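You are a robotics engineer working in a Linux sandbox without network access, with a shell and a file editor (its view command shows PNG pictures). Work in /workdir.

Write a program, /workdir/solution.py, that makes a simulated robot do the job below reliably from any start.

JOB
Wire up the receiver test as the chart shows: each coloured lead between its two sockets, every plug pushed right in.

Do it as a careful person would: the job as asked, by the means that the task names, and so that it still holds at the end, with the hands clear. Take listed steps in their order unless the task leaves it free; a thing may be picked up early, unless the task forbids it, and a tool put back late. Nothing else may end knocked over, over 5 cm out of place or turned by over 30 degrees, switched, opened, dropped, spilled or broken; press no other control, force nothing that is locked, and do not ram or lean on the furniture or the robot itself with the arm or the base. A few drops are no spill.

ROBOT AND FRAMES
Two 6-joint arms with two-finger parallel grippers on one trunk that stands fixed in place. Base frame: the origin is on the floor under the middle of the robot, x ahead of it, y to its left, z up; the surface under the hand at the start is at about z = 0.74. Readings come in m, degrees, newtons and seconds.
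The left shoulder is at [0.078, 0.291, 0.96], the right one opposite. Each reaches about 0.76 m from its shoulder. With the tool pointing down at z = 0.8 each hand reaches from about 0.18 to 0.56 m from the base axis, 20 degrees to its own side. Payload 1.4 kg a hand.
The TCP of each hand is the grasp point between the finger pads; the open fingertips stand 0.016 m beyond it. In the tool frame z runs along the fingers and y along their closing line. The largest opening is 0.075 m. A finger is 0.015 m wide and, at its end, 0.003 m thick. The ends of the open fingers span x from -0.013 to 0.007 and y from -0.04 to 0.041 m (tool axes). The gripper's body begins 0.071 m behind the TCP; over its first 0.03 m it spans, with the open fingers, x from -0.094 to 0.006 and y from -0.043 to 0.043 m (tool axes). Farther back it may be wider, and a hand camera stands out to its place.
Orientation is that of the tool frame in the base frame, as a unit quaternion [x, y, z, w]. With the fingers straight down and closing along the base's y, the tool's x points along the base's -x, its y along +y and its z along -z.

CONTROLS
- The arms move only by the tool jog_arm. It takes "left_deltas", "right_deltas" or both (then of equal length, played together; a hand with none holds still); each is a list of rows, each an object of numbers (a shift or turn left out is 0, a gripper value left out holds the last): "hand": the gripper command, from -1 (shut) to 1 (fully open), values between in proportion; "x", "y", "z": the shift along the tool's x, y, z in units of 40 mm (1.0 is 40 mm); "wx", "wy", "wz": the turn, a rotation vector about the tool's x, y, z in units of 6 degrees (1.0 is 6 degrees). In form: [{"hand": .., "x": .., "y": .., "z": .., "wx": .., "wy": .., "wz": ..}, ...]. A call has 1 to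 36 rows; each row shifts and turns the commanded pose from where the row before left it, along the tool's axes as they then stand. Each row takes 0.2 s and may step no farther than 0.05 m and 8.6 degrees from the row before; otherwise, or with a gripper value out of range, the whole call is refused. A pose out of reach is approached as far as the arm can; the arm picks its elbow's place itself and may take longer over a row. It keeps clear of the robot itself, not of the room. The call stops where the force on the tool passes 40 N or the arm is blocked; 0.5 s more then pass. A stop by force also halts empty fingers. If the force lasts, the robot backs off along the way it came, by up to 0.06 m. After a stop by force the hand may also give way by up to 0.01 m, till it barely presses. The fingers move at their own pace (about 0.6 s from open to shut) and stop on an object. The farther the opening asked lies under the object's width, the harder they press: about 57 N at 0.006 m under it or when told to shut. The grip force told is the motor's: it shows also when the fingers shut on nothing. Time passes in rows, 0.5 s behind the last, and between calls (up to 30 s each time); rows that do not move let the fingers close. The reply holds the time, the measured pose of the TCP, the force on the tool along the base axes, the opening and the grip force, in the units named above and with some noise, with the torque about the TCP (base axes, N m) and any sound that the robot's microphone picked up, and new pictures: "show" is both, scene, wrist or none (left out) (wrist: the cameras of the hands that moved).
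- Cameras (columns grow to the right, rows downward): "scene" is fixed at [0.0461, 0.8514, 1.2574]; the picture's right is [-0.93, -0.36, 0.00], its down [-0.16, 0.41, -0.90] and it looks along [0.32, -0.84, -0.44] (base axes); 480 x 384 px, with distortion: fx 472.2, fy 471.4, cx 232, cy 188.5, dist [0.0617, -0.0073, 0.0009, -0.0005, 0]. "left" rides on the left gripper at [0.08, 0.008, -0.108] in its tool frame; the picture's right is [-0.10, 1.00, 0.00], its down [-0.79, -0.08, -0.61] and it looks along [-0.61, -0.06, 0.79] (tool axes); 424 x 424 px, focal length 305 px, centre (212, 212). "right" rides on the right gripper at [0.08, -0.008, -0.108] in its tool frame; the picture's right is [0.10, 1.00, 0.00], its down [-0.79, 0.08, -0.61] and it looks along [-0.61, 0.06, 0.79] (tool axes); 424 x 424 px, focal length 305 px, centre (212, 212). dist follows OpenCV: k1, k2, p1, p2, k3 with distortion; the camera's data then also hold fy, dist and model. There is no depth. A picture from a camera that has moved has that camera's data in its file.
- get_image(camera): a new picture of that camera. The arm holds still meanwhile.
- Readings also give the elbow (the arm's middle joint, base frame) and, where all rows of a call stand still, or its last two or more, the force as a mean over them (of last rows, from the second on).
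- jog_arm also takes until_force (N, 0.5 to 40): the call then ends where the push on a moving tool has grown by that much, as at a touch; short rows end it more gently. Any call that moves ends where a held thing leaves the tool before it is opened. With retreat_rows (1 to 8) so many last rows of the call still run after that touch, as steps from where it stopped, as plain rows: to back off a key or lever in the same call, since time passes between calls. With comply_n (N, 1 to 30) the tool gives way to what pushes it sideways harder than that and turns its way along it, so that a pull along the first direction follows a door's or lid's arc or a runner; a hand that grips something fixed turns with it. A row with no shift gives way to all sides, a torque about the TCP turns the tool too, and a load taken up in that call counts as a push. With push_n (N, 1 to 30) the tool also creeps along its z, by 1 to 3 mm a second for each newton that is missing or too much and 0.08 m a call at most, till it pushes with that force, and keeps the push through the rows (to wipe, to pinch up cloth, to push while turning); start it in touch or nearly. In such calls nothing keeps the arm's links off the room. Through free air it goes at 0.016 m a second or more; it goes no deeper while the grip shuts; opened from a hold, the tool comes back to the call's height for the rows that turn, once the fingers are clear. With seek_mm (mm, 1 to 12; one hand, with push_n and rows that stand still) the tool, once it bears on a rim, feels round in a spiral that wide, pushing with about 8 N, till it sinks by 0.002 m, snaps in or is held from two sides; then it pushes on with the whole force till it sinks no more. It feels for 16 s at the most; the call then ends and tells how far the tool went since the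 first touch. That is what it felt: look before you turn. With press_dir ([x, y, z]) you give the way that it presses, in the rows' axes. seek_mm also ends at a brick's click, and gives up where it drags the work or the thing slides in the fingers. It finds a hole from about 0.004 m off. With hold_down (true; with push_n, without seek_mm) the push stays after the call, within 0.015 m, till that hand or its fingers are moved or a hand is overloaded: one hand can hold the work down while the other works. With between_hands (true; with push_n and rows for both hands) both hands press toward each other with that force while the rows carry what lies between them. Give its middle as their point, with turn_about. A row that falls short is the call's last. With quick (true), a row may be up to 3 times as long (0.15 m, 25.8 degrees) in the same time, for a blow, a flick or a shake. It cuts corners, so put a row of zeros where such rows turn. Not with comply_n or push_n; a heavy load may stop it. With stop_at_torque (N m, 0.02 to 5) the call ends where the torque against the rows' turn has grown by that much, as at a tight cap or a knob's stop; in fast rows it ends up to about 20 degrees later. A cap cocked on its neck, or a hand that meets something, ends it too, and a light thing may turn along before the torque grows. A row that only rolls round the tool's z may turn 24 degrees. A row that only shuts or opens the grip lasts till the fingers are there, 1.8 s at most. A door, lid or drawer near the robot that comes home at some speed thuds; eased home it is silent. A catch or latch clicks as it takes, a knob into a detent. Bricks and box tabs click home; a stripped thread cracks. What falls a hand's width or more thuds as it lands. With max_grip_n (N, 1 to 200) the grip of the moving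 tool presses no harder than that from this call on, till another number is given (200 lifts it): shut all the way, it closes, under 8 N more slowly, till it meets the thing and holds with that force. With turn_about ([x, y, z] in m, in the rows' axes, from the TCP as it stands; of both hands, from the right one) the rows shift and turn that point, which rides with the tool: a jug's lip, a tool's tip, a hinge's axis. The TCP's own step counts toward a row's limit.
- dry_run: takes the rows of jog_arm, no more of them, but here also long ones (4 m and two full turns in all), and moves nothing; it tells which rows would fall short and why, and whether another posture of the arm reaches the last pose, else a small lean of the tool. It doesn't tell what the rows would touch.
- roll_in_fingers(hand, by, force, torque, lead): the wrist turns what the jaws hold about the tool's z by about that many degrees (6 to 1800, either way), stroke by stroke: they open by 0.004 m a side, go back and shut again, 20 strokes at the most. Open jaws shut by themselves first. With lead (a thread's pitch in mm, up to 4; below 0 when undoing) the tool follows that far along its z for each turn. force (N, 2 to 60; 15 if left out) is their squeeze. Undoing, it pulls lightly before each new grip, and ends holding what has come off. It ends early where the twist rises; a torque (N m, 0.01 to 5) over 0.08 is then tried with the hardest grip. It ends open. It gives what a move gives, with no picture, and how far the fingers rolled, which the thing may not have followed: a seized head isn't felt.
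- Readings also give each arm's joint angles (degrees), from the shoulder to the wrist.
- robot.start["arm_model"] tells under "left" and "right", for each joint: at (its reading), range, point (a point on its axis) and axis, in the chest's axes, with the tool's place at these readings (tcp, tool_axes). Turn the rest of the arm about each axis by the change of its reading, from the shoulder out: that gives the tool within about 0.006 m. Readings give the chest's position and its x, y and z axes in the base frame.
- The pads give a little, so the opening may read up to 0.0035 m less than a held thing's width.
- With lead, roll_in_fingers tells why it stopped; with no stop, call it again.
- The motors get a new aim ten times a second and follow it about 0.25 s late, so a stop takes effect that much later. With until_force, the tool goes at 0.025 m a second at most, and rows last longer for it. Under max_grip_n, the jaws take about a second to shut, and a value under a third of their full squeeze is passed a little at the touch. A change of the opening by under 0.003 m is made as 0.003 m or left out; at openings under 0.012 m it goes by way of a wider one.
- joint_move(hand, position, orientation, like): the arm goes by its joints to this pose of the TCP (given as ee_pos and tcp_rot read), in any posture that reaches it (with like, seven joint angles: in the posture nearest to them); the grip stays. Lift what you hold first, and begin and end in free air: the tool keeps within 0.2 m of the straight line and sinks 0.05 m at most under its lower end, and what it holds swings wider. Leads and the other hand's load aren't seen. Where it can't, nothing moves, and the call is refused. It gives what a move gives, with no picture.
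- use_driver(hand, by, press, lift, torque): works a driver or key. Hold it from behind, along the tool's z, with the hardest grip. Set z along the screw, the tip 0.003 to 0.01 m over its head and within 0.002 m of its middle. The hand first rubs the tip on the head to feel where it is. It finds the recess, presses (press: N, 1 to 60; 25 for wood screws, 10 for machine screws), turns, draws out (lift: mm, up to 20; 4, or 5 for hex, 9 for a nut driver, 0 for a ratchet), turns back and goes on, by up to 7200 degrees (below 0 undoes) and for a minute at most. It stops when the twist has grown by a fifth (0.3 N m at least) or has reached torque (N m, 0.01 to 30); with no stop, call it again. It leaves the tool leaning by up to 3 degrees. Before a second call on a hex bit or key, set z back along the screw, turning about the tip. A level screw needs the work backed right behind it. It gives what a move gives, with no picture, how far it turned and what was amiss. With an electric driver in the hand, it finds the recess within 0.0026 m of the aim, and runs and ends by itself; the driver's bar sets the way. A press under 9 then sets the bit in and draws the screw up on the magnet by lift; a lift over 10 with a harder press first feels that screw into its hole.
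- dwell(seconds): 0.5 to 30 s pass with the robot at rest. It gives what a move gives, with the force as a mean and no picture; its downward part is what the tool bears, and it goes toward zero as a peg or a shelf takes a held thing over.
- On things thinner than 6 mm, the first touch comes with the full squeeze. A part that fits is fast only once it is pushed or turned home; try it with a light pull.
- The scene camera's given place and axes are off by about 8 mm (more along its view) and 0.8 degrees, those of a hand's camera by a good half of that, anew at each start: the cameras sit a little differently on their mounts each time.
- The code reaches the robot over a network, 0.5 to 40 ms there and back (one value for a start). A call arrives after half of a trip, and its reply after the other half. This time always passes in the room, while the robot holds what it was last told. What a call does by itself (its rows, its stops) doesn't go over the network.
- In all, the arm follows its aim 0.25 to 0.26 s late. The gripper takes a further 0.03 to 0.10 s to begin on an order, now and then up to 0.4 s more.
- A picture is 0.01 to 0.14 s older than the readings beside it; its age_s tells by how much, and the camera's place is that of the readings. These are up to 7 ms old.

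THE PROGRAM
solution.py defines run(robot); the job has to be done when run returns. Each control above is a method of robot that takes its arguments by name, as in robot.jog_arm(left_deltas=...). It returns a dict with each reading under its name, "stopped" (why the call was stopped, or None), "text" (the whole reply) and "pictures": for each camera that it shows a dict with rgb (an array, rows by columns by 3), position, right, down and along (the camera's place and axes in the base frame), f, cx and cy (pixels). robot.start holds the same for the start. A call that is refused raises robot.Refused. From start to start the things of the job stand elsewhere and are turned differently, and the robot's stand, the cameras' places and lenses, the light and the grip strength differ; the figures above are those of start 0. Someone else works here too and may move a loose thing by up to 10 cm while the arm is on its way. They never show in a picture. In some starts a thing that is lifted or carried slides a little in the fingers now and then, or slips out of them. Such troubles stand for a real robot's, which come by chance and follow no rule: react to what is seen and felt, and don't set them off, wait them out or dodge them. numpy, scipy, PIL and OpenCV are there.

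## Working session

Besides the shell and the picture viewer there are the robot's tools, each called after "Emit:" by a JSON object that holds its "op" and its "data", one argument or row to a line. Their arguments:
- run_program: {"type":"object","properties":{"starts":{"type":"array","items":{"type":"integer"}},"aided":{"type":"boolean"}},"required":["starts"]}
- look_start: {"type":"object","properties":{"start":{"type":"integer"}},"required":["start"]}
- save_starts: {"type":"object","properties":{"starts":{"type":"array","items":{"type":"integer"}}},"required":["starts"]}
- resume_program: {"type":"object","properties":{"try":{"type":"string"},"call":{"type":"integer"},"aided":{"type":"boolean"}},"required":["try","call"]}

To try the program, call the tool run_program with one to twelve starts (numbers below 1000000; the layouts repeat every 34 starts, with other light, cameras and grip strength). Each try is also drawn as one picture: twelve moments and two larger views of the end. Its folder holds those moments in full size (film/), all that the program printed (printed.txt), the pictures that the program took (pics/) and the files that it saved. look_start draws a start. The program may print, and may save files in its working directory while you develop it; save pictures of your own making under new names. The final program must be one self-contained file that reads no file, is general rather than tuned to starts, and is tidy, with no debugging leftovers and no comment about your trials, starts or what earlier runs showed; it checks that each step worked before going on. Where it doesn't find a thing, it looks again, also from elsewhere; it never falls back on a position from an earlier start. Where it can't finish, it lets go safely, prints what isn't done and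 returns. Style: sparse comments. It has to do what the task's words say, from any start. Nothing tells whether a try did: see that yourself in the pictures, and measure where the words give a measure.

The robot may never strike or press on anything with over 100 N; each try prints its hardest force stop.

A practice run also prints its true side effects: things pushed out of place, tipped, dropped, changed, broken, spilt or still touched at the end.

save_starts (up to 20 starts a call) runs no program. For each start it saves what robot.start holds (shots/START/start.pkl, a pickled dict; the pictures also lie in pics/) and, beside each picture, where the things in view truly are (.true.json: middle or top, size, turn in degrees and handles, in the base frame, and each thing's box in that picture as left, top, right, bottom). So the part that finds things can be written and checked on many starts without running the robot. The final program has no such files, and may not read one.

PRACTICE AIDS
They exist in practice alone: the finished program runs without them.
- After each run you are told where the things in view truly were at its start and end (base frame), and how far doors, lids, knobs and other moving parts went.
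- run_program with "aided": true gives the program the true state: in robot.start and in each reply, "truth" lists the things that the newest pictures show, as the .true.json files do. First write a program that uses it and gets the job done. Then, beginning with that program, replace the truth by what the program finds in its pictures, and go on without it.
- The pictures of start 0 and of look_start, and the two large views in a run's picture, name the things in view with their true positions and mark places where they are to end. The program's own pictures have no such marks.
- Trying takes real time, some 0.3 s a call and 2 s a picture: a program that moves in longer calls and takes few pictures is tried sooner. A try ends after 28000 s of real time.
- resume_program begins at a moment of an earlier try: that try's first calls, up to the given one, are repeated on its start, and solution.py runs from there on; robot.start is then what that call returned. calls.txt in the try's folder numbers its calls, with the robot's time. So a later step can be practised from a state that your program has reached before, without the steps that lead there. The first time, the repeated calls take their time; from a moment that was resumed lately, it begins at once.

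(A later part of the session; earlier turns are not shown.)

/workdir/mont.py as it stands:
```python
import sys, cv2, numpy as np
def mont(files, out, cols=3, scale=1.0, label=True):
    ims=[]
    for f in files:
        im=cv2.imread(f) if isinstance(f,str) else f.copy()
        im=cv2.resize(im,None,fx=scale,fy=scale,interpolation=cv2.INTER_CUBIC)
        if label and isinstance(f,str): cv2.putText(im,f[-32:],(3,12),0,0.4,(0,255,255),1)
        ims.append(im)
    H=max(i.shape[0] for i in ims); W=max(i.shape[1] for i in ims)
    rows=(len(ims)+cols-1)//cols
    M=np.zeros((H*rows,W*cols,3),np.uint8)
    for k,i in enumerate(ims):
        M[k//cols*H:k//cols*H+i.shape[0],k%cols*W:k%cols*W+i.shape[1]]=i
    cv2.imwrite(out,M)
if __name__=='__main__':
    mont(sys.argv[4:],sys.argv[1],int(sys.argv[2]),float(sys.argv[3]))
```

View /workdir/v/a.png

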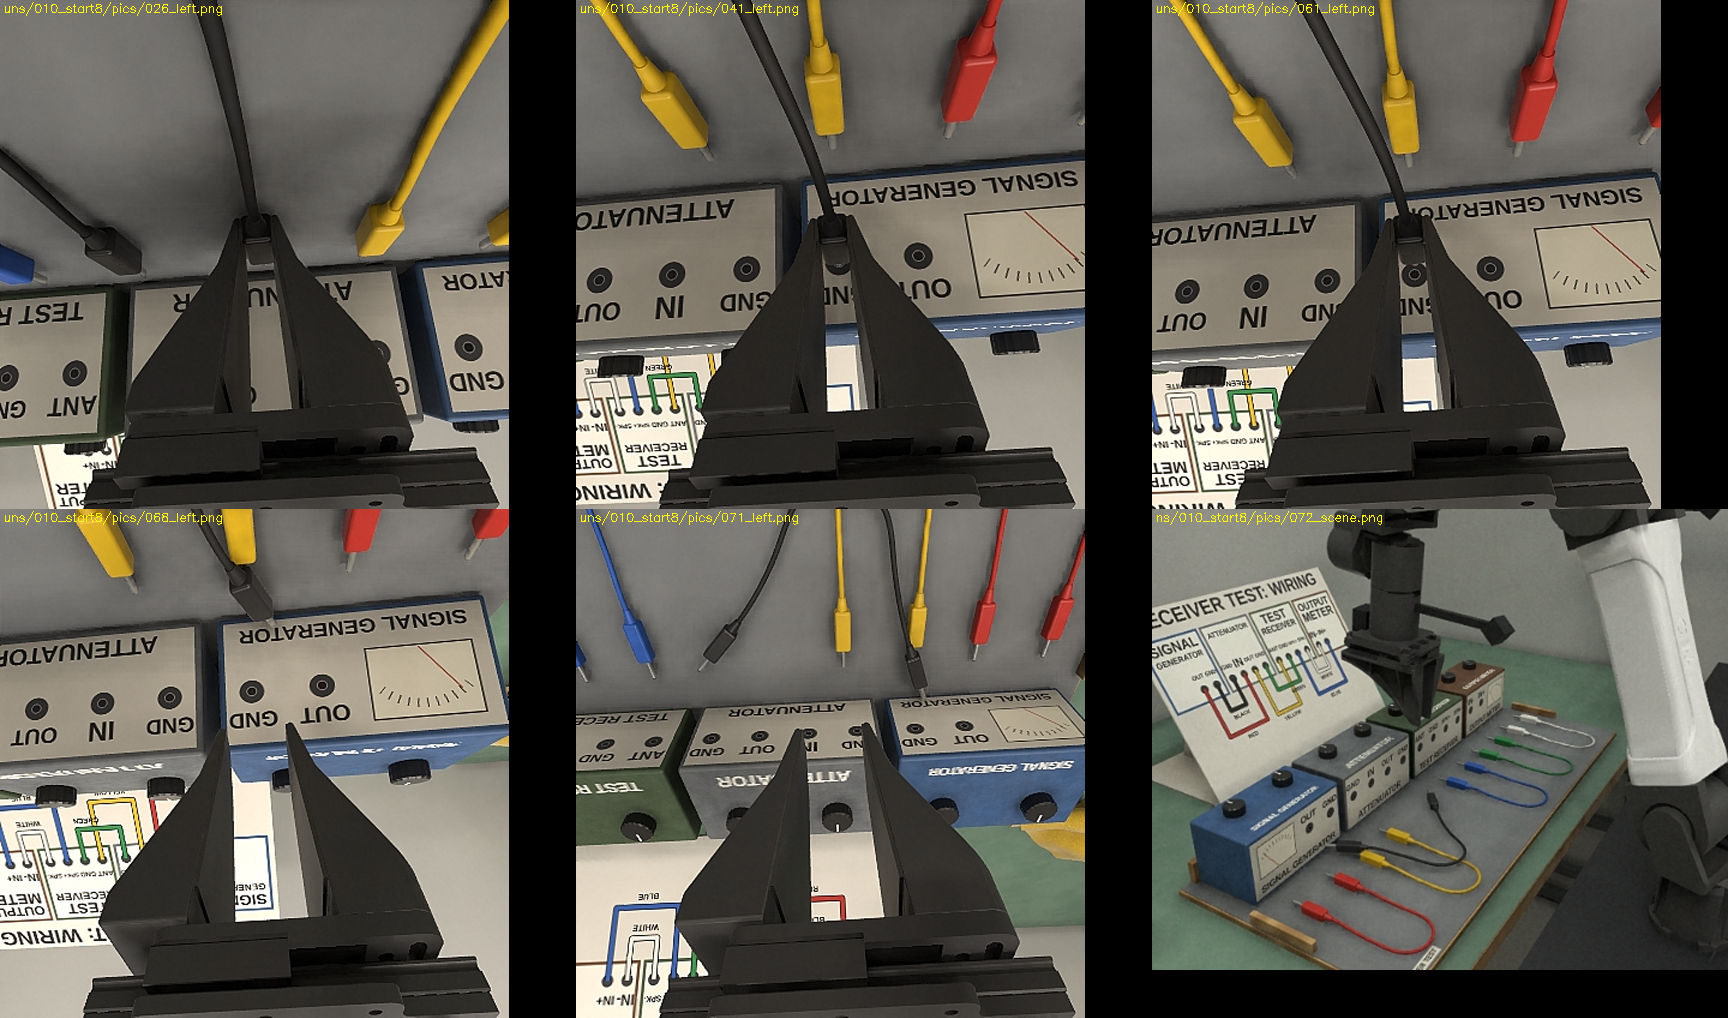

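```bash
cd /workdir; ls; ls dev runs; wc -l dev/*.py
```

```text
dev
mont.py
pics
runs
shots
solution.py
start0
v
dev:
am0.py
ba.pkl
base.py
ctl0.py
e1.py
e2.py
e3.py
e4.py
e5.py
e6.py
e7.py
kin0.py
t1.py
t2.py
t3.py
util.py
vis0.py

runs:
003_start0
004_start0
005_start0
006_start0
006_start2
007_start0
008_start0
009_start0
010_start8
    1 dev/am0.py
   41 dev/base.py
   44 dev/ctl0.py
   17 dev/e1.py
   22 dev/e2.py
   21 dev/e3.py
   25 dev/e4.py
   48 dev/e5.py
   24 dev/e6.py
    4 dev/e7.py
   19 dev/kin0.py
   11 dev/t1.py
   68 dev/t2.py
   26 dev/t3.py
   38 dev/util.py
   79 dev/vis0.py
  488 total
```

```bash
cd /workdir/dev; cat base.py vis0.py kin0.py ctl0.py
```

```text
import pickle, time
import numpy as np, cv2
from scipy.spatial.transform import Rotation as Rot
np.set_printoptions(precision=4, suppress=True, linewidth=160)

def tool_rot(pitch, yaw=0.0):
    return (Rot.from_euler('z', yaw, degrees=True) * Rot.from_euler('y', 180 - pitch, degrees=True)).as_matrix()

class Arm:
    def __init__(s, robot, side):
        s.robot, s.side = robot, side
        s.take(robot.start)
        s.cp, s.cR = s.p.copy(), s.R.copy()
        s.n = 0
    def take(s, r):
        s.r = r
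        s.p = np.array(r[s.side + '_ee_pos']); s.R = Rot.from_quat(r[s.side + '_tcp_rot']).as_matrix()
        s.F = np.array(r[s.side + '_contact_force']); s.gap = r[s.side + '_finger_gap']
    def rows(s, p, R, step=0.03, turn=6.0, hand=None):
        d = p - s.cp; w = Rot.from_matrix(s.cR.T @ R).as_rotvec()
        n = max(1, int(np.ceil(max(np.linalg.norm(d) / step, np.degrees(np.linalg.norm(w)) / turn))))
        out = []; Rk = s.cR
        for k in range(n):
            t = Rk.T @ d / n / 0.04; u = np.degrees(w / n) / 6
            row = dict(zip(('x', 'y', 'z', 'wx', 'wy', 'wz'), map(float, (*t, *u))))
            if hand is not None: row['hand'] = hand
            out.append(row); Rk = Rk @ Rot.from_rotvec(w / n).as_matrix()
        return out
    def jog(s, rows, **kw):
        r = s.robot.jog_arm(**{s.side + '_deltas': rows}, **kw); s.take(r); return r
    def go(s, p, R=None, step=0.03, hand=None, still=0, **kw):
        p = np.array(p, float); R = s.cR if R is None else R
        t0 = time.time()
        r = s.jog(s.rows(p, R, step, hand=hand) + [{}] * still, **kw)
        s.cp, s.cR = p, R
        print(s.side, 't', r['time'], 'cmd', p, 'err', (s.p - p) * 1000, 'rot', np.degrees(Rot.from_matrix(s.R @ R.T).as_rotvec()).round(1), 'F', s.F, 'gap', s.gap, r['stopped'], 'real %.1f' % (time.time() - t0))
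        return r
    def shot(s, name):
        r = s.robot.get_image(camera=s.side)
        pickle.dump(r, open(f'{s.side}_{name}.pkl', 'wb'))
        return r
from scipy.ndimage import map_coordinates
SV = np.array([.232, .192, .144, .104, .064, .024]); SV = np.r_[SV, -SV[::-1]]
SH = 0.053
def panel_model():
    X, N = [], []
    for v in SV:
        for a in np.arange(16) * np.pi / 8:
            n = np.array([0, np.cos(a), np.sin(a)]); X.append([0, v, SH] + 0.0069 * n); N.append(n)
    for c in (-.252, -.084, .084, .252):
        for t in np.linspace(-.07, .07, 24):
            X += [[0, c + t, .0073], [0, c + t, .0847]]; N += [[0, 0, 1], [0, 0, -1]]
        for z in np.linspace(.012, .08, 12):
            X += [[0, c - .075, z], [0, c + .075, z]]; N += [[0, 1, 0], [0, -1, 0]]
    X, N = np.array(X, float), np.array(N, float)
    return X, np.cross(N, [1, 0, 0]), N
PANEL = panel_model()
def proj(d, p, R, X):
    c = (np.asarray(X) - p) @ R
    return c[..., :2] / c[..., 2:] * d['f'] + [d['cx'], d['cy']]
def cam(d):
    u, _, vt = np.linalg.svd(np.array([d['right'], d['down'], d['along']]).T); return np.array(d['position']), u @ vt
def fix(d, p, R, wide=14):
    g = cv2.GaussianBlur(np.log(d['rgb'][..., 0] + 8.0), (0, 0), 0.8)
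    gy, gx = np.gradient(g)
    def geom(p, R):
        X, T, N = PANEL
        uv = proj(d, p, R, X); t = proj(d, p, R, X + T * 1e-4) - uv; n = np.c_[t[:, 1], -t[:, 0]]; n /= np.linalg.norm(n, axis=1)[:, None]
        n *= np.sign(((proj(d, p, R, X + N * 1e-4) - uv) * n).sum(1))[:, None]
        ok = (uv > 4).all(1) & (uv[:, 0] < 419) & (uv[:, 1] < 320) & ((X - p) @ R[:, 2] > 0.03)
        return X[ok], uv[ok], n[ok]
    X, uv, n = geom(p, R); best = (-1,)
    for dx in range(-wide, wide + 1):
        for dy in range(-wide, wide + 1):
            q = np.clip(np.round(uv + [dx, dy]).astype(int), 0, 423)
            s = np.clip(gx[q[:, 1], q[:, 0]] * n[:, 0] + gy[q[:, 1], q[:, 0]] * n[:, 1], 0, 0.1).sum()
            if s > best[0]: best = (s, dx, dy)
    z = np.median((X - p) @ R[:, 2]); p0, R0 = p, R
    x = np.r_[-R @ [best[1], best[2], 0] * z / d['f'], 0, 0, 0]
    pose = lambda x: (p0 + x[:3], Rot.from_rotvec(x[3:]).as_matrix() @ R0)
    for r in (5, 4, 3, 2, 1.5):
        X, uv, n = geom(*pose(x))
        s = np.arange(-r, r + .01, .25); q = uv[:, None] + n[:, None] * s[:, None]
        gr = np.gradient(map_coordinates(g, [q[..., 1], q[..., 0]], order=3, mode='nearest'), axis=1) * 4
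        j = gr.argmax(1); ok = (j > 0) & (j < len(s) - 1) & (gr.max(1) > 0.04)
        q = (uv + n * s[j][:, None])[ok]; X, n = X[ok], n[ok]
        f = lambda x: np.r_[((proj(d, *pose(x), X) - q) * n).sum(1), x[:3] / 0.01, x[3:] / 0.04]
        for _ in range(3):
            e = f(x); J = np.array([(f(x + 1e-6 * u) - e) / 1e-6 for u in np.eye(6)]).T
            w = 1 / (1 + (e / (r / 4)) ** 2); w[-6:] = 1
            x = x - np.linalg.solve(J.T @ (J * w[:, None]), J.T @ (w * e))
    return (*pose(x), int((np.abs(f(x)[:-6]) < 0.5).sum()))

class Hand(Arm):
    def setup(s, O, yaw, dp, dr):
        s.O = np.array(O); s.B = Rot.from_euler('z', yaw, degrees=True).as_matrix()
        s.dp = np.array(dp) / 1000; s.dR = Rot.from_rotvec(dr, degrees=True).as_matrix(); s.k = 0
    def world(s):
        return (s.p - s.O) @ s.B + s.dp, s.dR @ s.B.T @ s.R
    def look(s, tag='', wide=12):
        r = s.robot.get_image(camera=s.side); d = r['pictures'][s.side]; s.truth = r.get('truth')
        cp, cR = cam(d); mp, mR = s.R.T @ (cp - s.p), s.R.T @ cR
        p, R = s.world()
        p2, R2, n = fix(d, p + R @ mp, R @ mR, wide)
        R3 = R2 @ mR.T; p3 = p2 - R3 @ mp
        if n > 40:
            s.dp = p3 - (s.p - s.O) @ s.B; s.dR = R3 @ s.R.T @ s.B
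        log('look', s.k, tag, n, 'tcp', p3, 'dp', s.dp * 1000, 'dR', Rot.from_matrix(s.dR).as_rotvec(degrees=True).round(2))
        pickle.dump(dict(pic=d, cam=(p2, R2), r={k: v for k, v in s.r.items() if k != 'pictures'}, truth=s.truth), open(f'{s.side}_{s.k:03d}.pkl', 'wb')); s.k += 1
        return d
    def to(s, p, R, settle=0, **kw):
        pr, Rr = s.O + s.B @ (np.array(p) - s.dp), s.B @ s.dR.T @ R
        r = s.go(pr, Rr, **kw)
        for _ in range(settle):
            e = pr - s.p
            if np.linalg.norm(e) < 0.0006: break
            r = s.go(s.cp + 0.8 * e, Rr)
        return r
    def plugs(s, colour):
        return [((np.array(t['centre']) - s.O) @ s.B * 1000, t['yaw'], t['tilt']) for t in s.truth if t['name'] == colour + ' banana plug']
class Kin:
    def __init__(s, m, chest):
        k = [0, 1, 3, 4, 5, 6]; s.k = k
        s.q0 = np.radians(np.array(m['at'])[k]); s.pt = np.array(m['point'])[k] + chest
        s.ax = np.array(m['axis'])[k]; s.ax /= np.linalg.norm(s.ax, axis=1)[:, None]
        s.tcp = np.array(m['tcp']) + chest
        u, _, vt = np.linalg.svd(np.array(m['tool_axes']).T); s.R0 = u @ vt
    def fk(s, q):
        R, t = np.eye(3), np.zeros(3); A, P = [], []
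        for a, c, d in zip(s.ax, s.pt, q - s.q0):
            A.append(R @ a); P.append(R @ c + t)
            r = Rot.from_rotvec(a * d).as_matrix(); t = t + R @ (c - r @ c); R = R @ r
        p = R @ s.tcp + t; A = np.array(A)
        return p, R @ s.R0, np.r_[np.cross(A, p - np.array(P)).T, A.T]
    def ik(s, p, R, q):
        for _ in range(8):
            a, b, J = s.fk(q)
            q = q + np.linalg.solve(J, np.r_[p - a, Rot.from_matrix(R @ b.T).as_rotvec()])
        return q
STIFF = np.array([80, 80, 80, 10, 10, 10.])
SLACK = np.radians([.17, .3, .3, .33, .26, .25])
LOG = open('log.txt', 'w')
def log(*a): print(*a, file=LOG, flush=True)
class H(Hand):
    def init(s):
        s.K = Kin((s.robot.start.get('arm_model') or ARM_MODEL)[s.side], np.array([0, 0, 0.96])); s.resync()
    def q(s): return s.K.ik(s.p, s.R, np.radians(np.array(s.r[s.side + '_joint angles'])[s.K.k]))
    def resync(s):
        q = s.q(); J = s.K.fk(q)[2]
        w = np.r_[s.F, s.r[s.side + '_torque']]
        s.cp, s.cR, _ = s.K.fk(q - (J.T @ w / STIFF if np.linalg.norm(s.F) > 3 else 0))
    def go(s, p, R=None, step=0.03, hand=None, still=0, **kw):
        p = np.array(p, float); R = s.cR if R is None else R
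        r = s.jog(s.rows(p, R, step, hand=hand) + [{}] * still, **kw)
        s.cp, s.cR = p, R
        if r['stopped'] or 'out of reach' in r['text']: log('STOP', r['stopped'], [l for l in r['text'].split('\n') if 'reach' in l]); s.resync()
        s.Fm = np.array(r.get(s.side + '_mean force', s.F))
        extra = [l for l in r['text'].split('\n') if 'sound' in l or 'hear' in l or 'click' in l]
        if extra: log(extra)
        return r
    def qdes(s, p, R):
        return s.K.ik(s.O + s.B @ (np.array(p) - s.dp), s.B @ s.dR.T @ R, s.q())
    def to(s, p, R, settle=0, tol=0.0005, **kw):
        qd = s.qdes(p, R); qc = qd + SLACK * np.clip((qd - s.q()) / SLACK, -1, 1)
        s.go(*s.K.fk(qc)[:2], **kw); errs = []
        for k in range(settle + 1):
            e = p - s.world()[0]; errs.append((e * 1000).round(1).tolist())
            if k == settle or np.linalg.norm(e) > 0.012 or np.linalg.norm(e * [0.4, 1, 1]) < tol: break
            q = s.q(); J = s.K.fk(q)[2]
            w = np.array([0.4, 1, 1, .05, .05, .05]); A = J * w[:, None]
            b = np.r_[s.B @ e, J[3:] @ (qd - q)] * w
            dq = np.linalg.solve(A.T @ A + 1e-4 * np.eye(6), A.T @ b)
            act = np.abs(dq) * np.linalg.norm(A, axis=0) > 0.0002
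            lead = (qc - q) * np.sign(dq)
            qc = np.where(act, q + dq + np.sign(dq) * np.maximum(lead, 0.7 * SLACK), qc)
            s.go(*s.K.fk(qc)[:2])
        s.bias = qc - qd
        log('to', np.array(p) * 1000, errs, s.F)
    def push(s, p, R, F, **kw):
        qd = s.qdes(p, R); J = s.K.fk(qd)[2]
        s.go(*s.K.fk(qd + s.bias + J[:3].T @ (s.B @ F) / STIFF)[:2], still=2, **kw)
        w, Rw = s.world()
        log('push', np.array(p) * 1000, F, '->', (w * 1000).round(1), Rot.from_matrix(Rw @ R.T).as_rotvec(degrees=True).round(1), s.Fm, s.r[s.side + '_torque'])
```

```bash
cd /workdir/dev; cat e5.py e7.py util.py; cat ../runs/010_start8/log.txt | tail -80; cat ../runs/010_start8/calls.txt | tail -60
```

```text
PITCH = 33
def near(A, colour, p):
    return min(A.plugs(colour), key=lambda t: np.linalg.norm(t[0] / 1000 - p))
def pick(A, colour, guess):
    A.to([guess[0] - 0.02, guess[1], 0.10], tool_rot(PITCH), hand=-0.2); A.look()
    c, yaw, _ = near(A, colour, guess); c = c / 1000; yaw = yaw + 90 - A.yaw
    yaw = (yaw + 90) % 180 - 90
    P = tool_rot(PITCH, yaw); u = np.array([np.cos(np.radians(yaw)), np.sin(np.radians(yaw)), 0])
    g = c - 0.0185 * u; g[2] = A.touch
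    A.to(g + [0, 0, 0.03], P); A.look()
    A.to(g + [0, 0, 0.008], P, settle=3)
    for k in range(8):
        A.push(g + [0, 0, 0.006 - 0.0015 * k], P, [0, 0, 0])
        if A.Fm[2] > 3: break
    g[2] = A.world()[0][2] + 0.0003; A.touch = g[2]
    A.to(g, P)
    A.go(A.cp, hand=-1); A.look('shut'); log(A.gap, A.plugs(colour))
    A.to(g + [0, 0, 0.055], P, step=0.015)
def insert(A, colour, v, off=(0, 0)):
    P = tool_rot(PITCH)
    A.to([-0.07, v, 0.075], P, step=0.015); A.look(); w = A.world()[0]
    rel = near(A, colour, w + [0.015, 0, -0.015])[0] / 1000 - w; log('rel', rel * 1000, A.plugs(colour))
    g = np.array([-0.033, v + off[0], 0.053 + off[1]]) - rel
    A.to(g - [0.004, 0, 0], P, settle=2); A.look()
    A.to(g, P, settle=4); A.look(); log(A.plugs(colour))
    x = 0
    for F in (1, 2, 3, 4, 5, 6, 8, 10, 12, 14, 16, 18):
        x = min(0.02, max(x, A.world()[0][0] - g[0] + 0.002))
        A.push(g + [x, 0, 0], P, [F, 0, 0])
        if F in (3, 6, 10, 14, 18): A.look(); log(A.plugs(colour))
    w = A.world()[0]
    for F in (8, 0): A.push([w[0] - 0.001, g[1], g[2]], P, [F, 0, 0])
    A.look(); log(A.plugs(colour))
    A.go(A.cp, hand=-0.4); A.look(); log(A.plugs(colour))
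    A.to(w + [-0.015, 0, 0.04], P); A.look(); log(A.plugs(colour))

def board(robot):
    T = [t for t in robot.start['truth'] if t['name'] in ('red banana plug', 'green banana plug')]
    T.sort(key=lambda t: -t['centre'][1]); a, b = np.array(T[0]['centre']), np.array(T[-1]['centre'])
    u = (a - b) / np.linalg.norm(a - b); n = np.array([u[1], -u[0], 0])
    return a - 0.304 * u + 0.062 * n - [0, 0, 0.006], np.degrees(np.arctan2(n[1], n[0]))
def start(robot):
    L, Rr = H(robot, 'left'), H(robot, 'right'); L.init(); Rr.init()
    O, yaw = board(robot)
    for A in (L, Rr): A.setup(O, yaw, [0, 0, 0], [0, 0, 0]); A.touch = 0.02; A.yaw = yaw
    Rr.go([0.30, -0.35, 1.0], tool_rot(0))
    L.to([-0.1, 0.12, 0.14], tool_rot(25)); L.look(wide=45); L.look()
    return L, Rr
def run(robot):
    L, Rr = start(robot)
    pick(L, 'black', np.array([-0.062, 0.084, 0.006])); insert(L, 'black', 0.192)
    L.to([-0.1, 0.12, 0.18], tool_rot(0)); L.look(); robot.get_image(camera='scene')
import json, glob, cv2, numpy as np, sys
sys.path.insert(0,'/workdir')
from mont import mont
from scipy.spatial.transform import Rotation as Rot
from scipy.optimize import least_squares
np.set_printoptions(precision=4, suppress=True, linewidth=160)
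def load(f):
    f=f.replace('.png','')
    d=json.load(open(f+'.json')); d={k:(np.array(v) if isinstance(v,list) else v) for k,v in d.items()}
    d['rgb']=cv2.imread(f+'.png')[:,:,::-1].copy(); return d
def cam(d):
    R=np.array([d['right'],d['down'],d['along']]).T
    u,_,vt=np.linalg.svd(R); return d['position'].copy(),u@vt
def proj(d,p,R,X):
    c=(np.asarray(X)-p)@R
    return c[...,:2]/c[...,2:]*d['f']+[d['cx'],d['cy']]
def discs(rgb):
    g=cv2.GaussianBlur(cv2.cvtColor(rgb,cv2.COLOR_RGB2GRAY).astype(np.float32),(0,0),0.7)
    bg=cv2.morphologyEx(g,cv2.MORPH_CLOSE,cv2.getStructuringElement(cv2.MORPH_ELLIPSE,(41,41)))
    m=(g<0.65*bg).astype(np.uint8)
    out=[]
    for c in cv2.findContours(m,cv2.RETR_LIST,cv2.CHAIN_APPROX_NONE)[0]:
        if len(c)<14 or cv2.contourArea(c,True)>0: continue
        (x,y),(a,b),t=cv2.fitEllipse(c)
        A=cv2.contourArea(c)
        if max(a,b)>45 or min(a,b)<5 or min(a,b)/max(a,b)<0.45 or abs(A/(np.pi*a*b/4)-1)>0.06: continue
        k=np.zeros_like(m); cv2.drawContours(k,[c],-1,1,-1)
        if m[k>0].mean()<0.8: continue
        out.append((x,y,a,b))
    return np.array(out).reshape(-1,4)
def gauss_newton(f,x,its=3,c=0.7,eps=1e-6,nprior=0):
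    x=np.array(x,float)
    for _ in range(its):
        r=f(x); J=np.array([(f(x+eps*e)-r)/eps for e in np.eye(len(x))]).T
        w=1/(1+(r/c)**2)
        if nprior: w[-nprior:]=1
        x=x-np.linalg.solve(J.T@(J*w[:,None])+1e-3*np.eye(len(x)),J.T@(w*r))
    return x,f(x)
to [-100.  120.  140.] [[-0.2, 2.2, -0.6]] [ 1.6 -0.8  1. ]
look 0  55 tcp [-0.0983  0.1199  0.1327] dp [ 1.529   2.1037 -7.9159] dR [-0.84  2.77  0.04]
look 1  249 tcp [-0.0987  0.1192  0.137 ] dp [ 1.1093  1.4085 -3.6362] dR [-2.51  4.21  1.82]
to [-82.  84. 100.] [[-0.7, 2.8, -1.3]] [0.3 0.6 1.4]
look 2  217 tcp [-0.0793  0.0832  0.0984] dp [ 3.1331  3.3564 -6.5234] dR [-2.11  4.95  1.01]
to [-80.0342  83.9384  50.    ] [[-1.8, 2.0, -1.2]] [-0.6  1.2  0.6]
look 3  158 tcp [-0.0786  0.082   0.0514] dp [ 2.6822  3.3941 -6.3292] dR [-2.17  5.28  0.88]
to [-80.0342  83.9384  28.    ] [[-2.9, 0.1, -2.3], [2.1, -0.5, 1.1], [0.6, -0.1, 0.7], [-1.7, 2.2, -1.3]] [ 0.1 -0.1 -0.5]
push [-80.0342  83.9384  26.    ] [0, 0, 0] -> [-77.4  82.1  29.6] [-0.5 -0.5  0.1] [-0.35  0.02 -0.11] [0.05, 0.01, -0.04]
push [-80.0342  83.9384  24.5   ] [0, 0, 0] -> [-76.7  81.2  29.8] [-0.5 -0.9 -0.1] [-0.33  0.41  0.38] [0.01, 0.01, -0.03]
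push [-80.0342  83.9384  23.    ] [0, 0, 0] -> [-75.3  80.7  30.1] [-0.7 -1.1  0.1] [-0.53  0.16  0.76] [0.01, -0.01, 0.01]
push [-80.0342  83.9384  21.5   ] [0, 0, 0] -> [-75.3  80.5  29.4] [-0.7 -1.1  0.1] [-0.68 -0.03  0.51] [-0.04, 0.03, -0.02]
push [-80.0342  83.9384  20.    ] [0, 0, 0] -> [-75.2  80.6  27.2] [-0.7 -1.1  0.1] [-0.35  0.21  0.82] [0.03, 0.01, 0.0]
push [-80.0342  83.9384  18.5   ] [0, 0, 0] -> [-73.7  80.7  26.5] [-0.9 -1.6  0.1] [-0.16 -0.11  0.59] [0.04, 0.03, -0.01]
push [-80.0342  83.9384  17.    ] [0, 0, 0] -> [-74.6  80.4  24.3] [-0.8 -1.2  0.1] [-0.23  0.32  0.65] [0.01, 0.02, -0.01]
push [-80.0342  83.9384  15.5   ] [0, 0, 0] -> [-74.3  80.6  22. ] [-0.8 -1.2  0.1] [ 0.2  -0.09  0.58] [-0.01, 0.01, -0.03]
to [-80.0342  83.9384  22.2708] [[0.5, -1.2, 2.6]] [ 1.  -0.4  0.3]
look 4 shut 97 tcp [-0.0831  0.0851  0.0186] dp [ 1.8233  3.0305 -7.3241] dR [-2.13  5.11  0.87]
0.0109 [(array([-61.486 ,  86.9637,   6.    ]), -89.0, 90), (array([-61.4659,  25.9556,   6.    ]), -89.0, 90)]
to [-80.0342  83.9384  77.2708] [[3.0, -1.9, 1.8]] [ 0.1  0.2 -0.4]
to [-70. 192.  75.] [[-0.1, -1.0, 0.9]] [ 0.4 -0.9 -0.8]
look 5  141 tcp [-0.0695  0.1877  0.0763] dp [ 2.2497 -2.2878 -5.1   ] dR [-3.09  4.66  0.75]
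rel [ 19.6507   2.136  -13.3   ] [(array([-49.8329, 189.7898,  63.    ]), -89.0, 90), (array([-59.3698,  31.9227,   7.    ]), -130.0, 90)]
to [-56.6507 189.864   66.3   ] [[1.2, -1.8, 0.0], [-1.3, -0.6, -0.4], [2.2, -0.1, 0.6]] [-0.7 -0.2  0.3]
look 6  133 tcp [-0.0593  0.1912  0.0651] dp [ 1.7773 -1.0563 -5.7157] dR [-3.18  4.49  0.98]
to [-52.6507 189.864   66.3   ] [[0.5, -0.1, -0.8], [-0.6, -0.6, -0.6], [1.5, -1.3, 1.5], [0.9, -0.1, 0.8], [-0.2, -1.6, 0.6]] [-0.3  0.1  0. ]
look 7  126 tcp [-0.0525  0.1906  0.0653] dp [ 1.6939 -1.9231 -6.0686] dR [-3.09  4.36  0.89]
[(array([-31.787 , 192.5003,  53.    ]), -89.0, 90), (array([-58.3378,  33.9063,   6.    ]), -134.0, 90)]
push [-50.495 189.864  66.3  ] [1, 0, 0] -> [-50.2 190.5  67.5] [ 0.1 -0.4 -0.1] [-0.96 -0.14  0.28] [-0.03, 0.01, 0.02]
push [-48.1969 189.864   66.3   ] [2, 0, 0] -> [-49.9 190.7  67.7] [ 0.1 -0.3 -0. ] [-2.63 -0.07 -0.73] [0.0, 0.01, 0.0]
push [-47.8938 189.864   66.3   ] [3, 0, 0] -> [-49.7 190.7  67.9] [ 0.2 -0.4 -0.1] [-2.92  0.26  0.06] [-0.01, 0.09, 0.0]
look 8  129 tcp [-0.0506  0.1902  0.0674] dp [ 0.8266 -2.4596 -6.5553] dR [-3.17  4.41  0.87]
[(array([-29.7873, 192.4682,  55.    ]), -89.0, 90), (array([-58.3378,  33.9063,   6.    ]), -134.0, 90)]
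push [-47.8938 189.864   66.3   ] [4, 0, 0] -> [-50.1 190.2  67.7] [ 0.2 -0.3 -0.1] [-4.45 -0.25 -0.73] [-0.01, 0.04, 0.03]
push [-47.8938 189.864   66.3   ] [5, 0, 0] -> [-49.8 189.8  68.1] [ 0.1 -0.4 -0. ] [-5.09  0.08 -0.98] [-0.01, 0.06, -0.01]
push [-47.766 189.864  66.3  ] [6, 0, 0] -> [-49.5 190.5  68.2] [ 0.1 -0.4 -0. ] [-6.36  0.08 -0.26] [0.03, 0.1, 0.02]
look 9  129 tcp [-0.0502  0.1899  0.0679] dp [ 0.0484 -3.0896 -6.8878] dR [-3.21  4.5   0.89]
[(array([-29.7873, 192.4682,  56.    ]), -89.0, 90), (array([-58.3378,  33.9063,   6.    ]), -135.0, 90)]
push [-47.766 189.864  66.3  ] [8, 0, 0] -> [-49.1 190.2  69.2] [ 0.1 -0.3  0. ] [-7.25  0.01 -1.23] [-0.01, 0.16, 0.0]
push [-47.1284 189.864   66.3   ] [10, 0, 0] -> [-48.4 190.6  69.6] [ 0.1 -0.3 -0.1] [-11.75   0.05   0.5 ] [0.01, 0.11, 0.02]
look 10  120 tcp [-0.0504  0.1899  0.0689] dp [-1.9508 -3.7454 -7.5972] dR [-3.38  4.53  0.98]
[(array([-28.8035, 191.4523,  57.    ]), -89.0, 90), (array([-58.3378,  33.9063,   6.    ]), -135.0, 90)]
push [-47.1284 189.864   66.3   ] [12, 0, 0] -> [-49.6 190.4  69. ] [-0.4 -0.3 -0.2] [-13.58  -0.51   0.02] [0.0, 0.13, 0.01]
STOP stopped in row 3 (left hand): the arm was blocked; the commanded pose is now the measured one []
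push [-47.1284 189.864   66.3   ] [14, 0, 0] -> [-63.5 189.9  62.1] [-0.4  3.3 -0.4] [-15.53   0.08   0.86] [0.02, 0.04, -0.01]
look 11  134 tcp [-0.0639  0.1912  0.0634] dp [-2.318  -2.438  -6.2622] dR [-3.2   4.49  1.17]
[(array([-39.786 , 192.6288,  51.    ]), -90.0, 87), (array([-58.3378,  33.9063,   6.    ]), -136.0, 90)]
STOP stopped in row 7 (left hand): the arm was blocked; the commanded pose is now the measured one []
push [-47.1284 189.864   66.3   ] [16, 0, 0] -> [-59.5 191.5  66.7] [ 0.   1.4 -0.5] [-18.56   0.2    1.06] [0.0, 0.08, 0.03]
STOP stopped in row 8 (left hand): the arm was blocked; the commanded pose is now the measured one []
push [-47.1284 189.864   66.3   ] [18, 0, 0] -> [-65.3 191.9  64.4] [ 0.2  3.1 -0.6] [-24.29   0.75   5.13] [0.03, -0.05, 0.0]
look 12  134 tcp [-0.0652  0.1921  0.0646] dp [-2.2684 -2.1922 -6.0916] dR [-3.18  4.39  1.17]
[(array([-39.786 , 192.6288,  53.    ]), -90.0, 87), (array([-58.3378,  33.9063,   6.    ]), -136.0, 90)]
push [-66.2305 189.864   66.3   ] [8, 0, 0] -> [-51.6 190.3  70.1] [-0.3 -3.4  0.2] [-4.49 -0.53 -1.56] [0.03, 0.14, -0.02]
push [-66.2305 189.864   66.3   ] [0, 0, 0] -> [-54.  189.7  69.7] [-0.3 -3.3  0. ] [ 0.39  0.13 -0.51] [-0.08, 0.0, 0.02]
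look 13  128 tcp [-0.0509  0.191   0.069 ] dp [ 0.8023 -0.8851 -6.8119] dR [-3.19  4.16  0.93]
[(array([-28.7874, 192.4521,  58.    ]), -90.0, 93), (array([-57.338 ,  33.8903,   6.    ]), -136.0, 90)]
look 14  133 tcp [-0.0497  0.1922  0.0692] dp [ 0.8392 -0.9268 -7.0833] dR [-3.14  3.95  0.95]
[(array([-27.7072, 197.4354,  13.    ]), -69.0, 86), (array([-57.338 ,  33.8903,   6.    ]), -136.0, 90)]
to [-80.2305 192.1091 104.6084] [[-15.7, -1.2, -6.7]] [-0.2  0.1 -0.4]
look 15  165 tcp [-0.0623  0.1939  0.1115] dp [ 3.0321 -0.3223 -6.9431] dR [-3.28  4.04  0.56]
[(array([-27.7072, 197.4354,  13.    ]), -69.0, 86), (array([-57.338 ,  33.8903,   6.    ]), -136.0, 90)]
to [-100.  120.  180.] [[-8.6, -1.1, -6.2]] [-2.5 -0.1 -1. ]
look 16  259 tcp [-0.0947  0.1234  0.1927] dp [-0.2336  2.0136 -0.4197] dR [-2.39  3.68  2.84]
4 3.0 s get_image
5 4.2 s jog_arm
6 4.2 s get_image
7 5.3 s jog_arm
8 5.3 s get_image
9 6.1 s jog_arm
10 6.8 s jog_arm
11 7.5 s jog_arm
12 8.2 s jog_arm
13 9.3 s jog_arm
14 10.5 s jog_arm
15 11.6 s jog_arm
16 12.7 s jog_arm
17 13.8 s jog_arm
18 14.9 s jog_arm
19 16.0 s jog_arm
20 17.1 s jog_arm
21 17.9 s jog_arm
22 18.8 s jog_arm
23 18.8 s get_image
24 20.1 s jog_arm
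25 22.2 s jog_arm
26 22.2 s get_image
27 23.0 s jog_arm
28 23.7 s jog_arm
29 24.4 s jog_arm
30 24.4 s get_image
31 25.2 s jog_arm
32 25.9 s jog_arm
33 26.6 s jog_arm
34 27.4 s jog_arm
35 28.1 s jog_arm
36 28.1 s get_image
37 29.2 s jog_arm
38 30.4 s jog_arm
39 31.5 s jog_arm
40 31.5 s get_image
41 32.6 s jog_arm
42 33.8 s jog_arm
43 34.9 s jog_arm
44 34.9 s get_image
45 36.0 s jog_arm
46 37.1 s jog_arm
47 37.1 s get_image
48 38.3 s jog_arm
49 39.9 s jog_arm
50 39.9 s get_image
51 42.4 s jog_arm
52 45.0 s jog_arm
53 45.0 s get_image
54 46.6 s jog_arm
55 48.1 s jog_arm
56 48.1 s get_image
57 48.9 s jog_arm
58 48.9 s get_image
59 49.9 s jog_arm
60 49.9 s get_image
61 51.8 s jog_arm
62 51.9 s get_image
63 51.9 s get_image
```

View /workdir/start0/pics/000_scene.png

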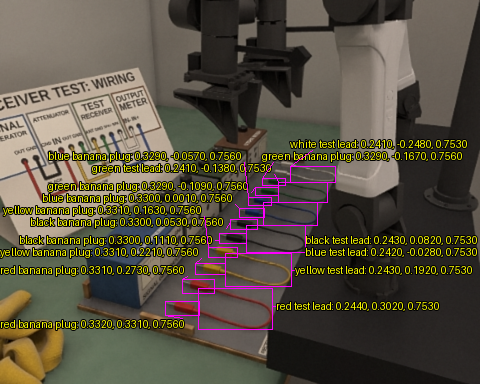

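```bash
cd /workdir; ls runs/010_start8 runs/010_start8/pics; cat mont.py; python3 mont.py v/a.png 3 1.5 runs/010_start8/pics/0{04,06,22,26,30,36}_left.png 2>&1 | tail -2
```

```text
runs/010_start8:
calls.txt
film
film.png
left_000.pkl
left_001.pkl
left_002.pkl
left_003.pkl
left_004.pkl
left_005.pkl
left_006.pkl
left_007.pkl
left_008.pkl
left_009.pkl
left_010.pkl
left_011.pkl
left_012.pkl
left_013.pkl
left_014.pkl
left_015.pkl
left_016.pkl
log.txt
pics
printed.txt
solution.py

runs/010_start8/pics:
000_left.json
000_left.png
000_right.json
000_right.png
000_scene.json
000_scene.png
003_left.json
003_left.png
004_left.json
004_left.png
006_left.json
006_left.png
009_left.json
009_left.png
026_left.json
026_left.png
030_left.json
030_left.png
034_left.json
034_left.png
041_left.json
041_left.png
045_left.json
045_left.png
050_left.json
050_left.png
053_left.json
053_left.png
057_left.json
057_left.png
061_left.json
061_left.png
064_left.json
064_left.png
066_left.json
066_left.png
068_left.json
068_left.png
071_left.json
071_left.png
072_scene.json
072_scene.png
import sys, cv2, numpy as np
def mont(files, out, cols=3, scale=1.0, label=True):
    ims=[]
    for f in files:
        im=cv2.imread(f) if isinstance(f,str) else f.copy()
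        im=cv2.resize(im,None,fx=scale,fy=scale,interpolation=cv2.INTER_CUBIC)
        if label and isinstance(f,str): cv2.putText(im,f[-32:],(3,12),0,0.4,(0,255,255),1)
        ims.append(im)
    H=max(i.shape[0] for i in ims); W=max(i.shape[1] for i in ims)
    rows=(len(ims)+cols-1)//cols
    M=np.zeros((H*rows,W*cols,3),np.uint8)
    for k,i in enumerate(ims):
        M[k//cols*H:k//cols*H+i.shape[0],k%cols*W:k%cols*W+i.shape[1]]=i
    cv2.imwrite(out,M)
if __name__=='__main__':
    mont(sys.argv[4:],sys.argv[1],int(sys.argv[2]),float(sys.argv[3]))
cv2.error: OpenCV(4.12.0) /io/opencv/modules/imgproc/src/resize.cpp:4208: error: (-215:Assertion failed) !ssize.empty() in function 'resize'
```

```bash
cd /workdir; python3 mont.py v/a.png 3 1.4 runs/010_start8/pics/0{04,06,09,26,34,41}_left.png
```

```text
(no output)
```

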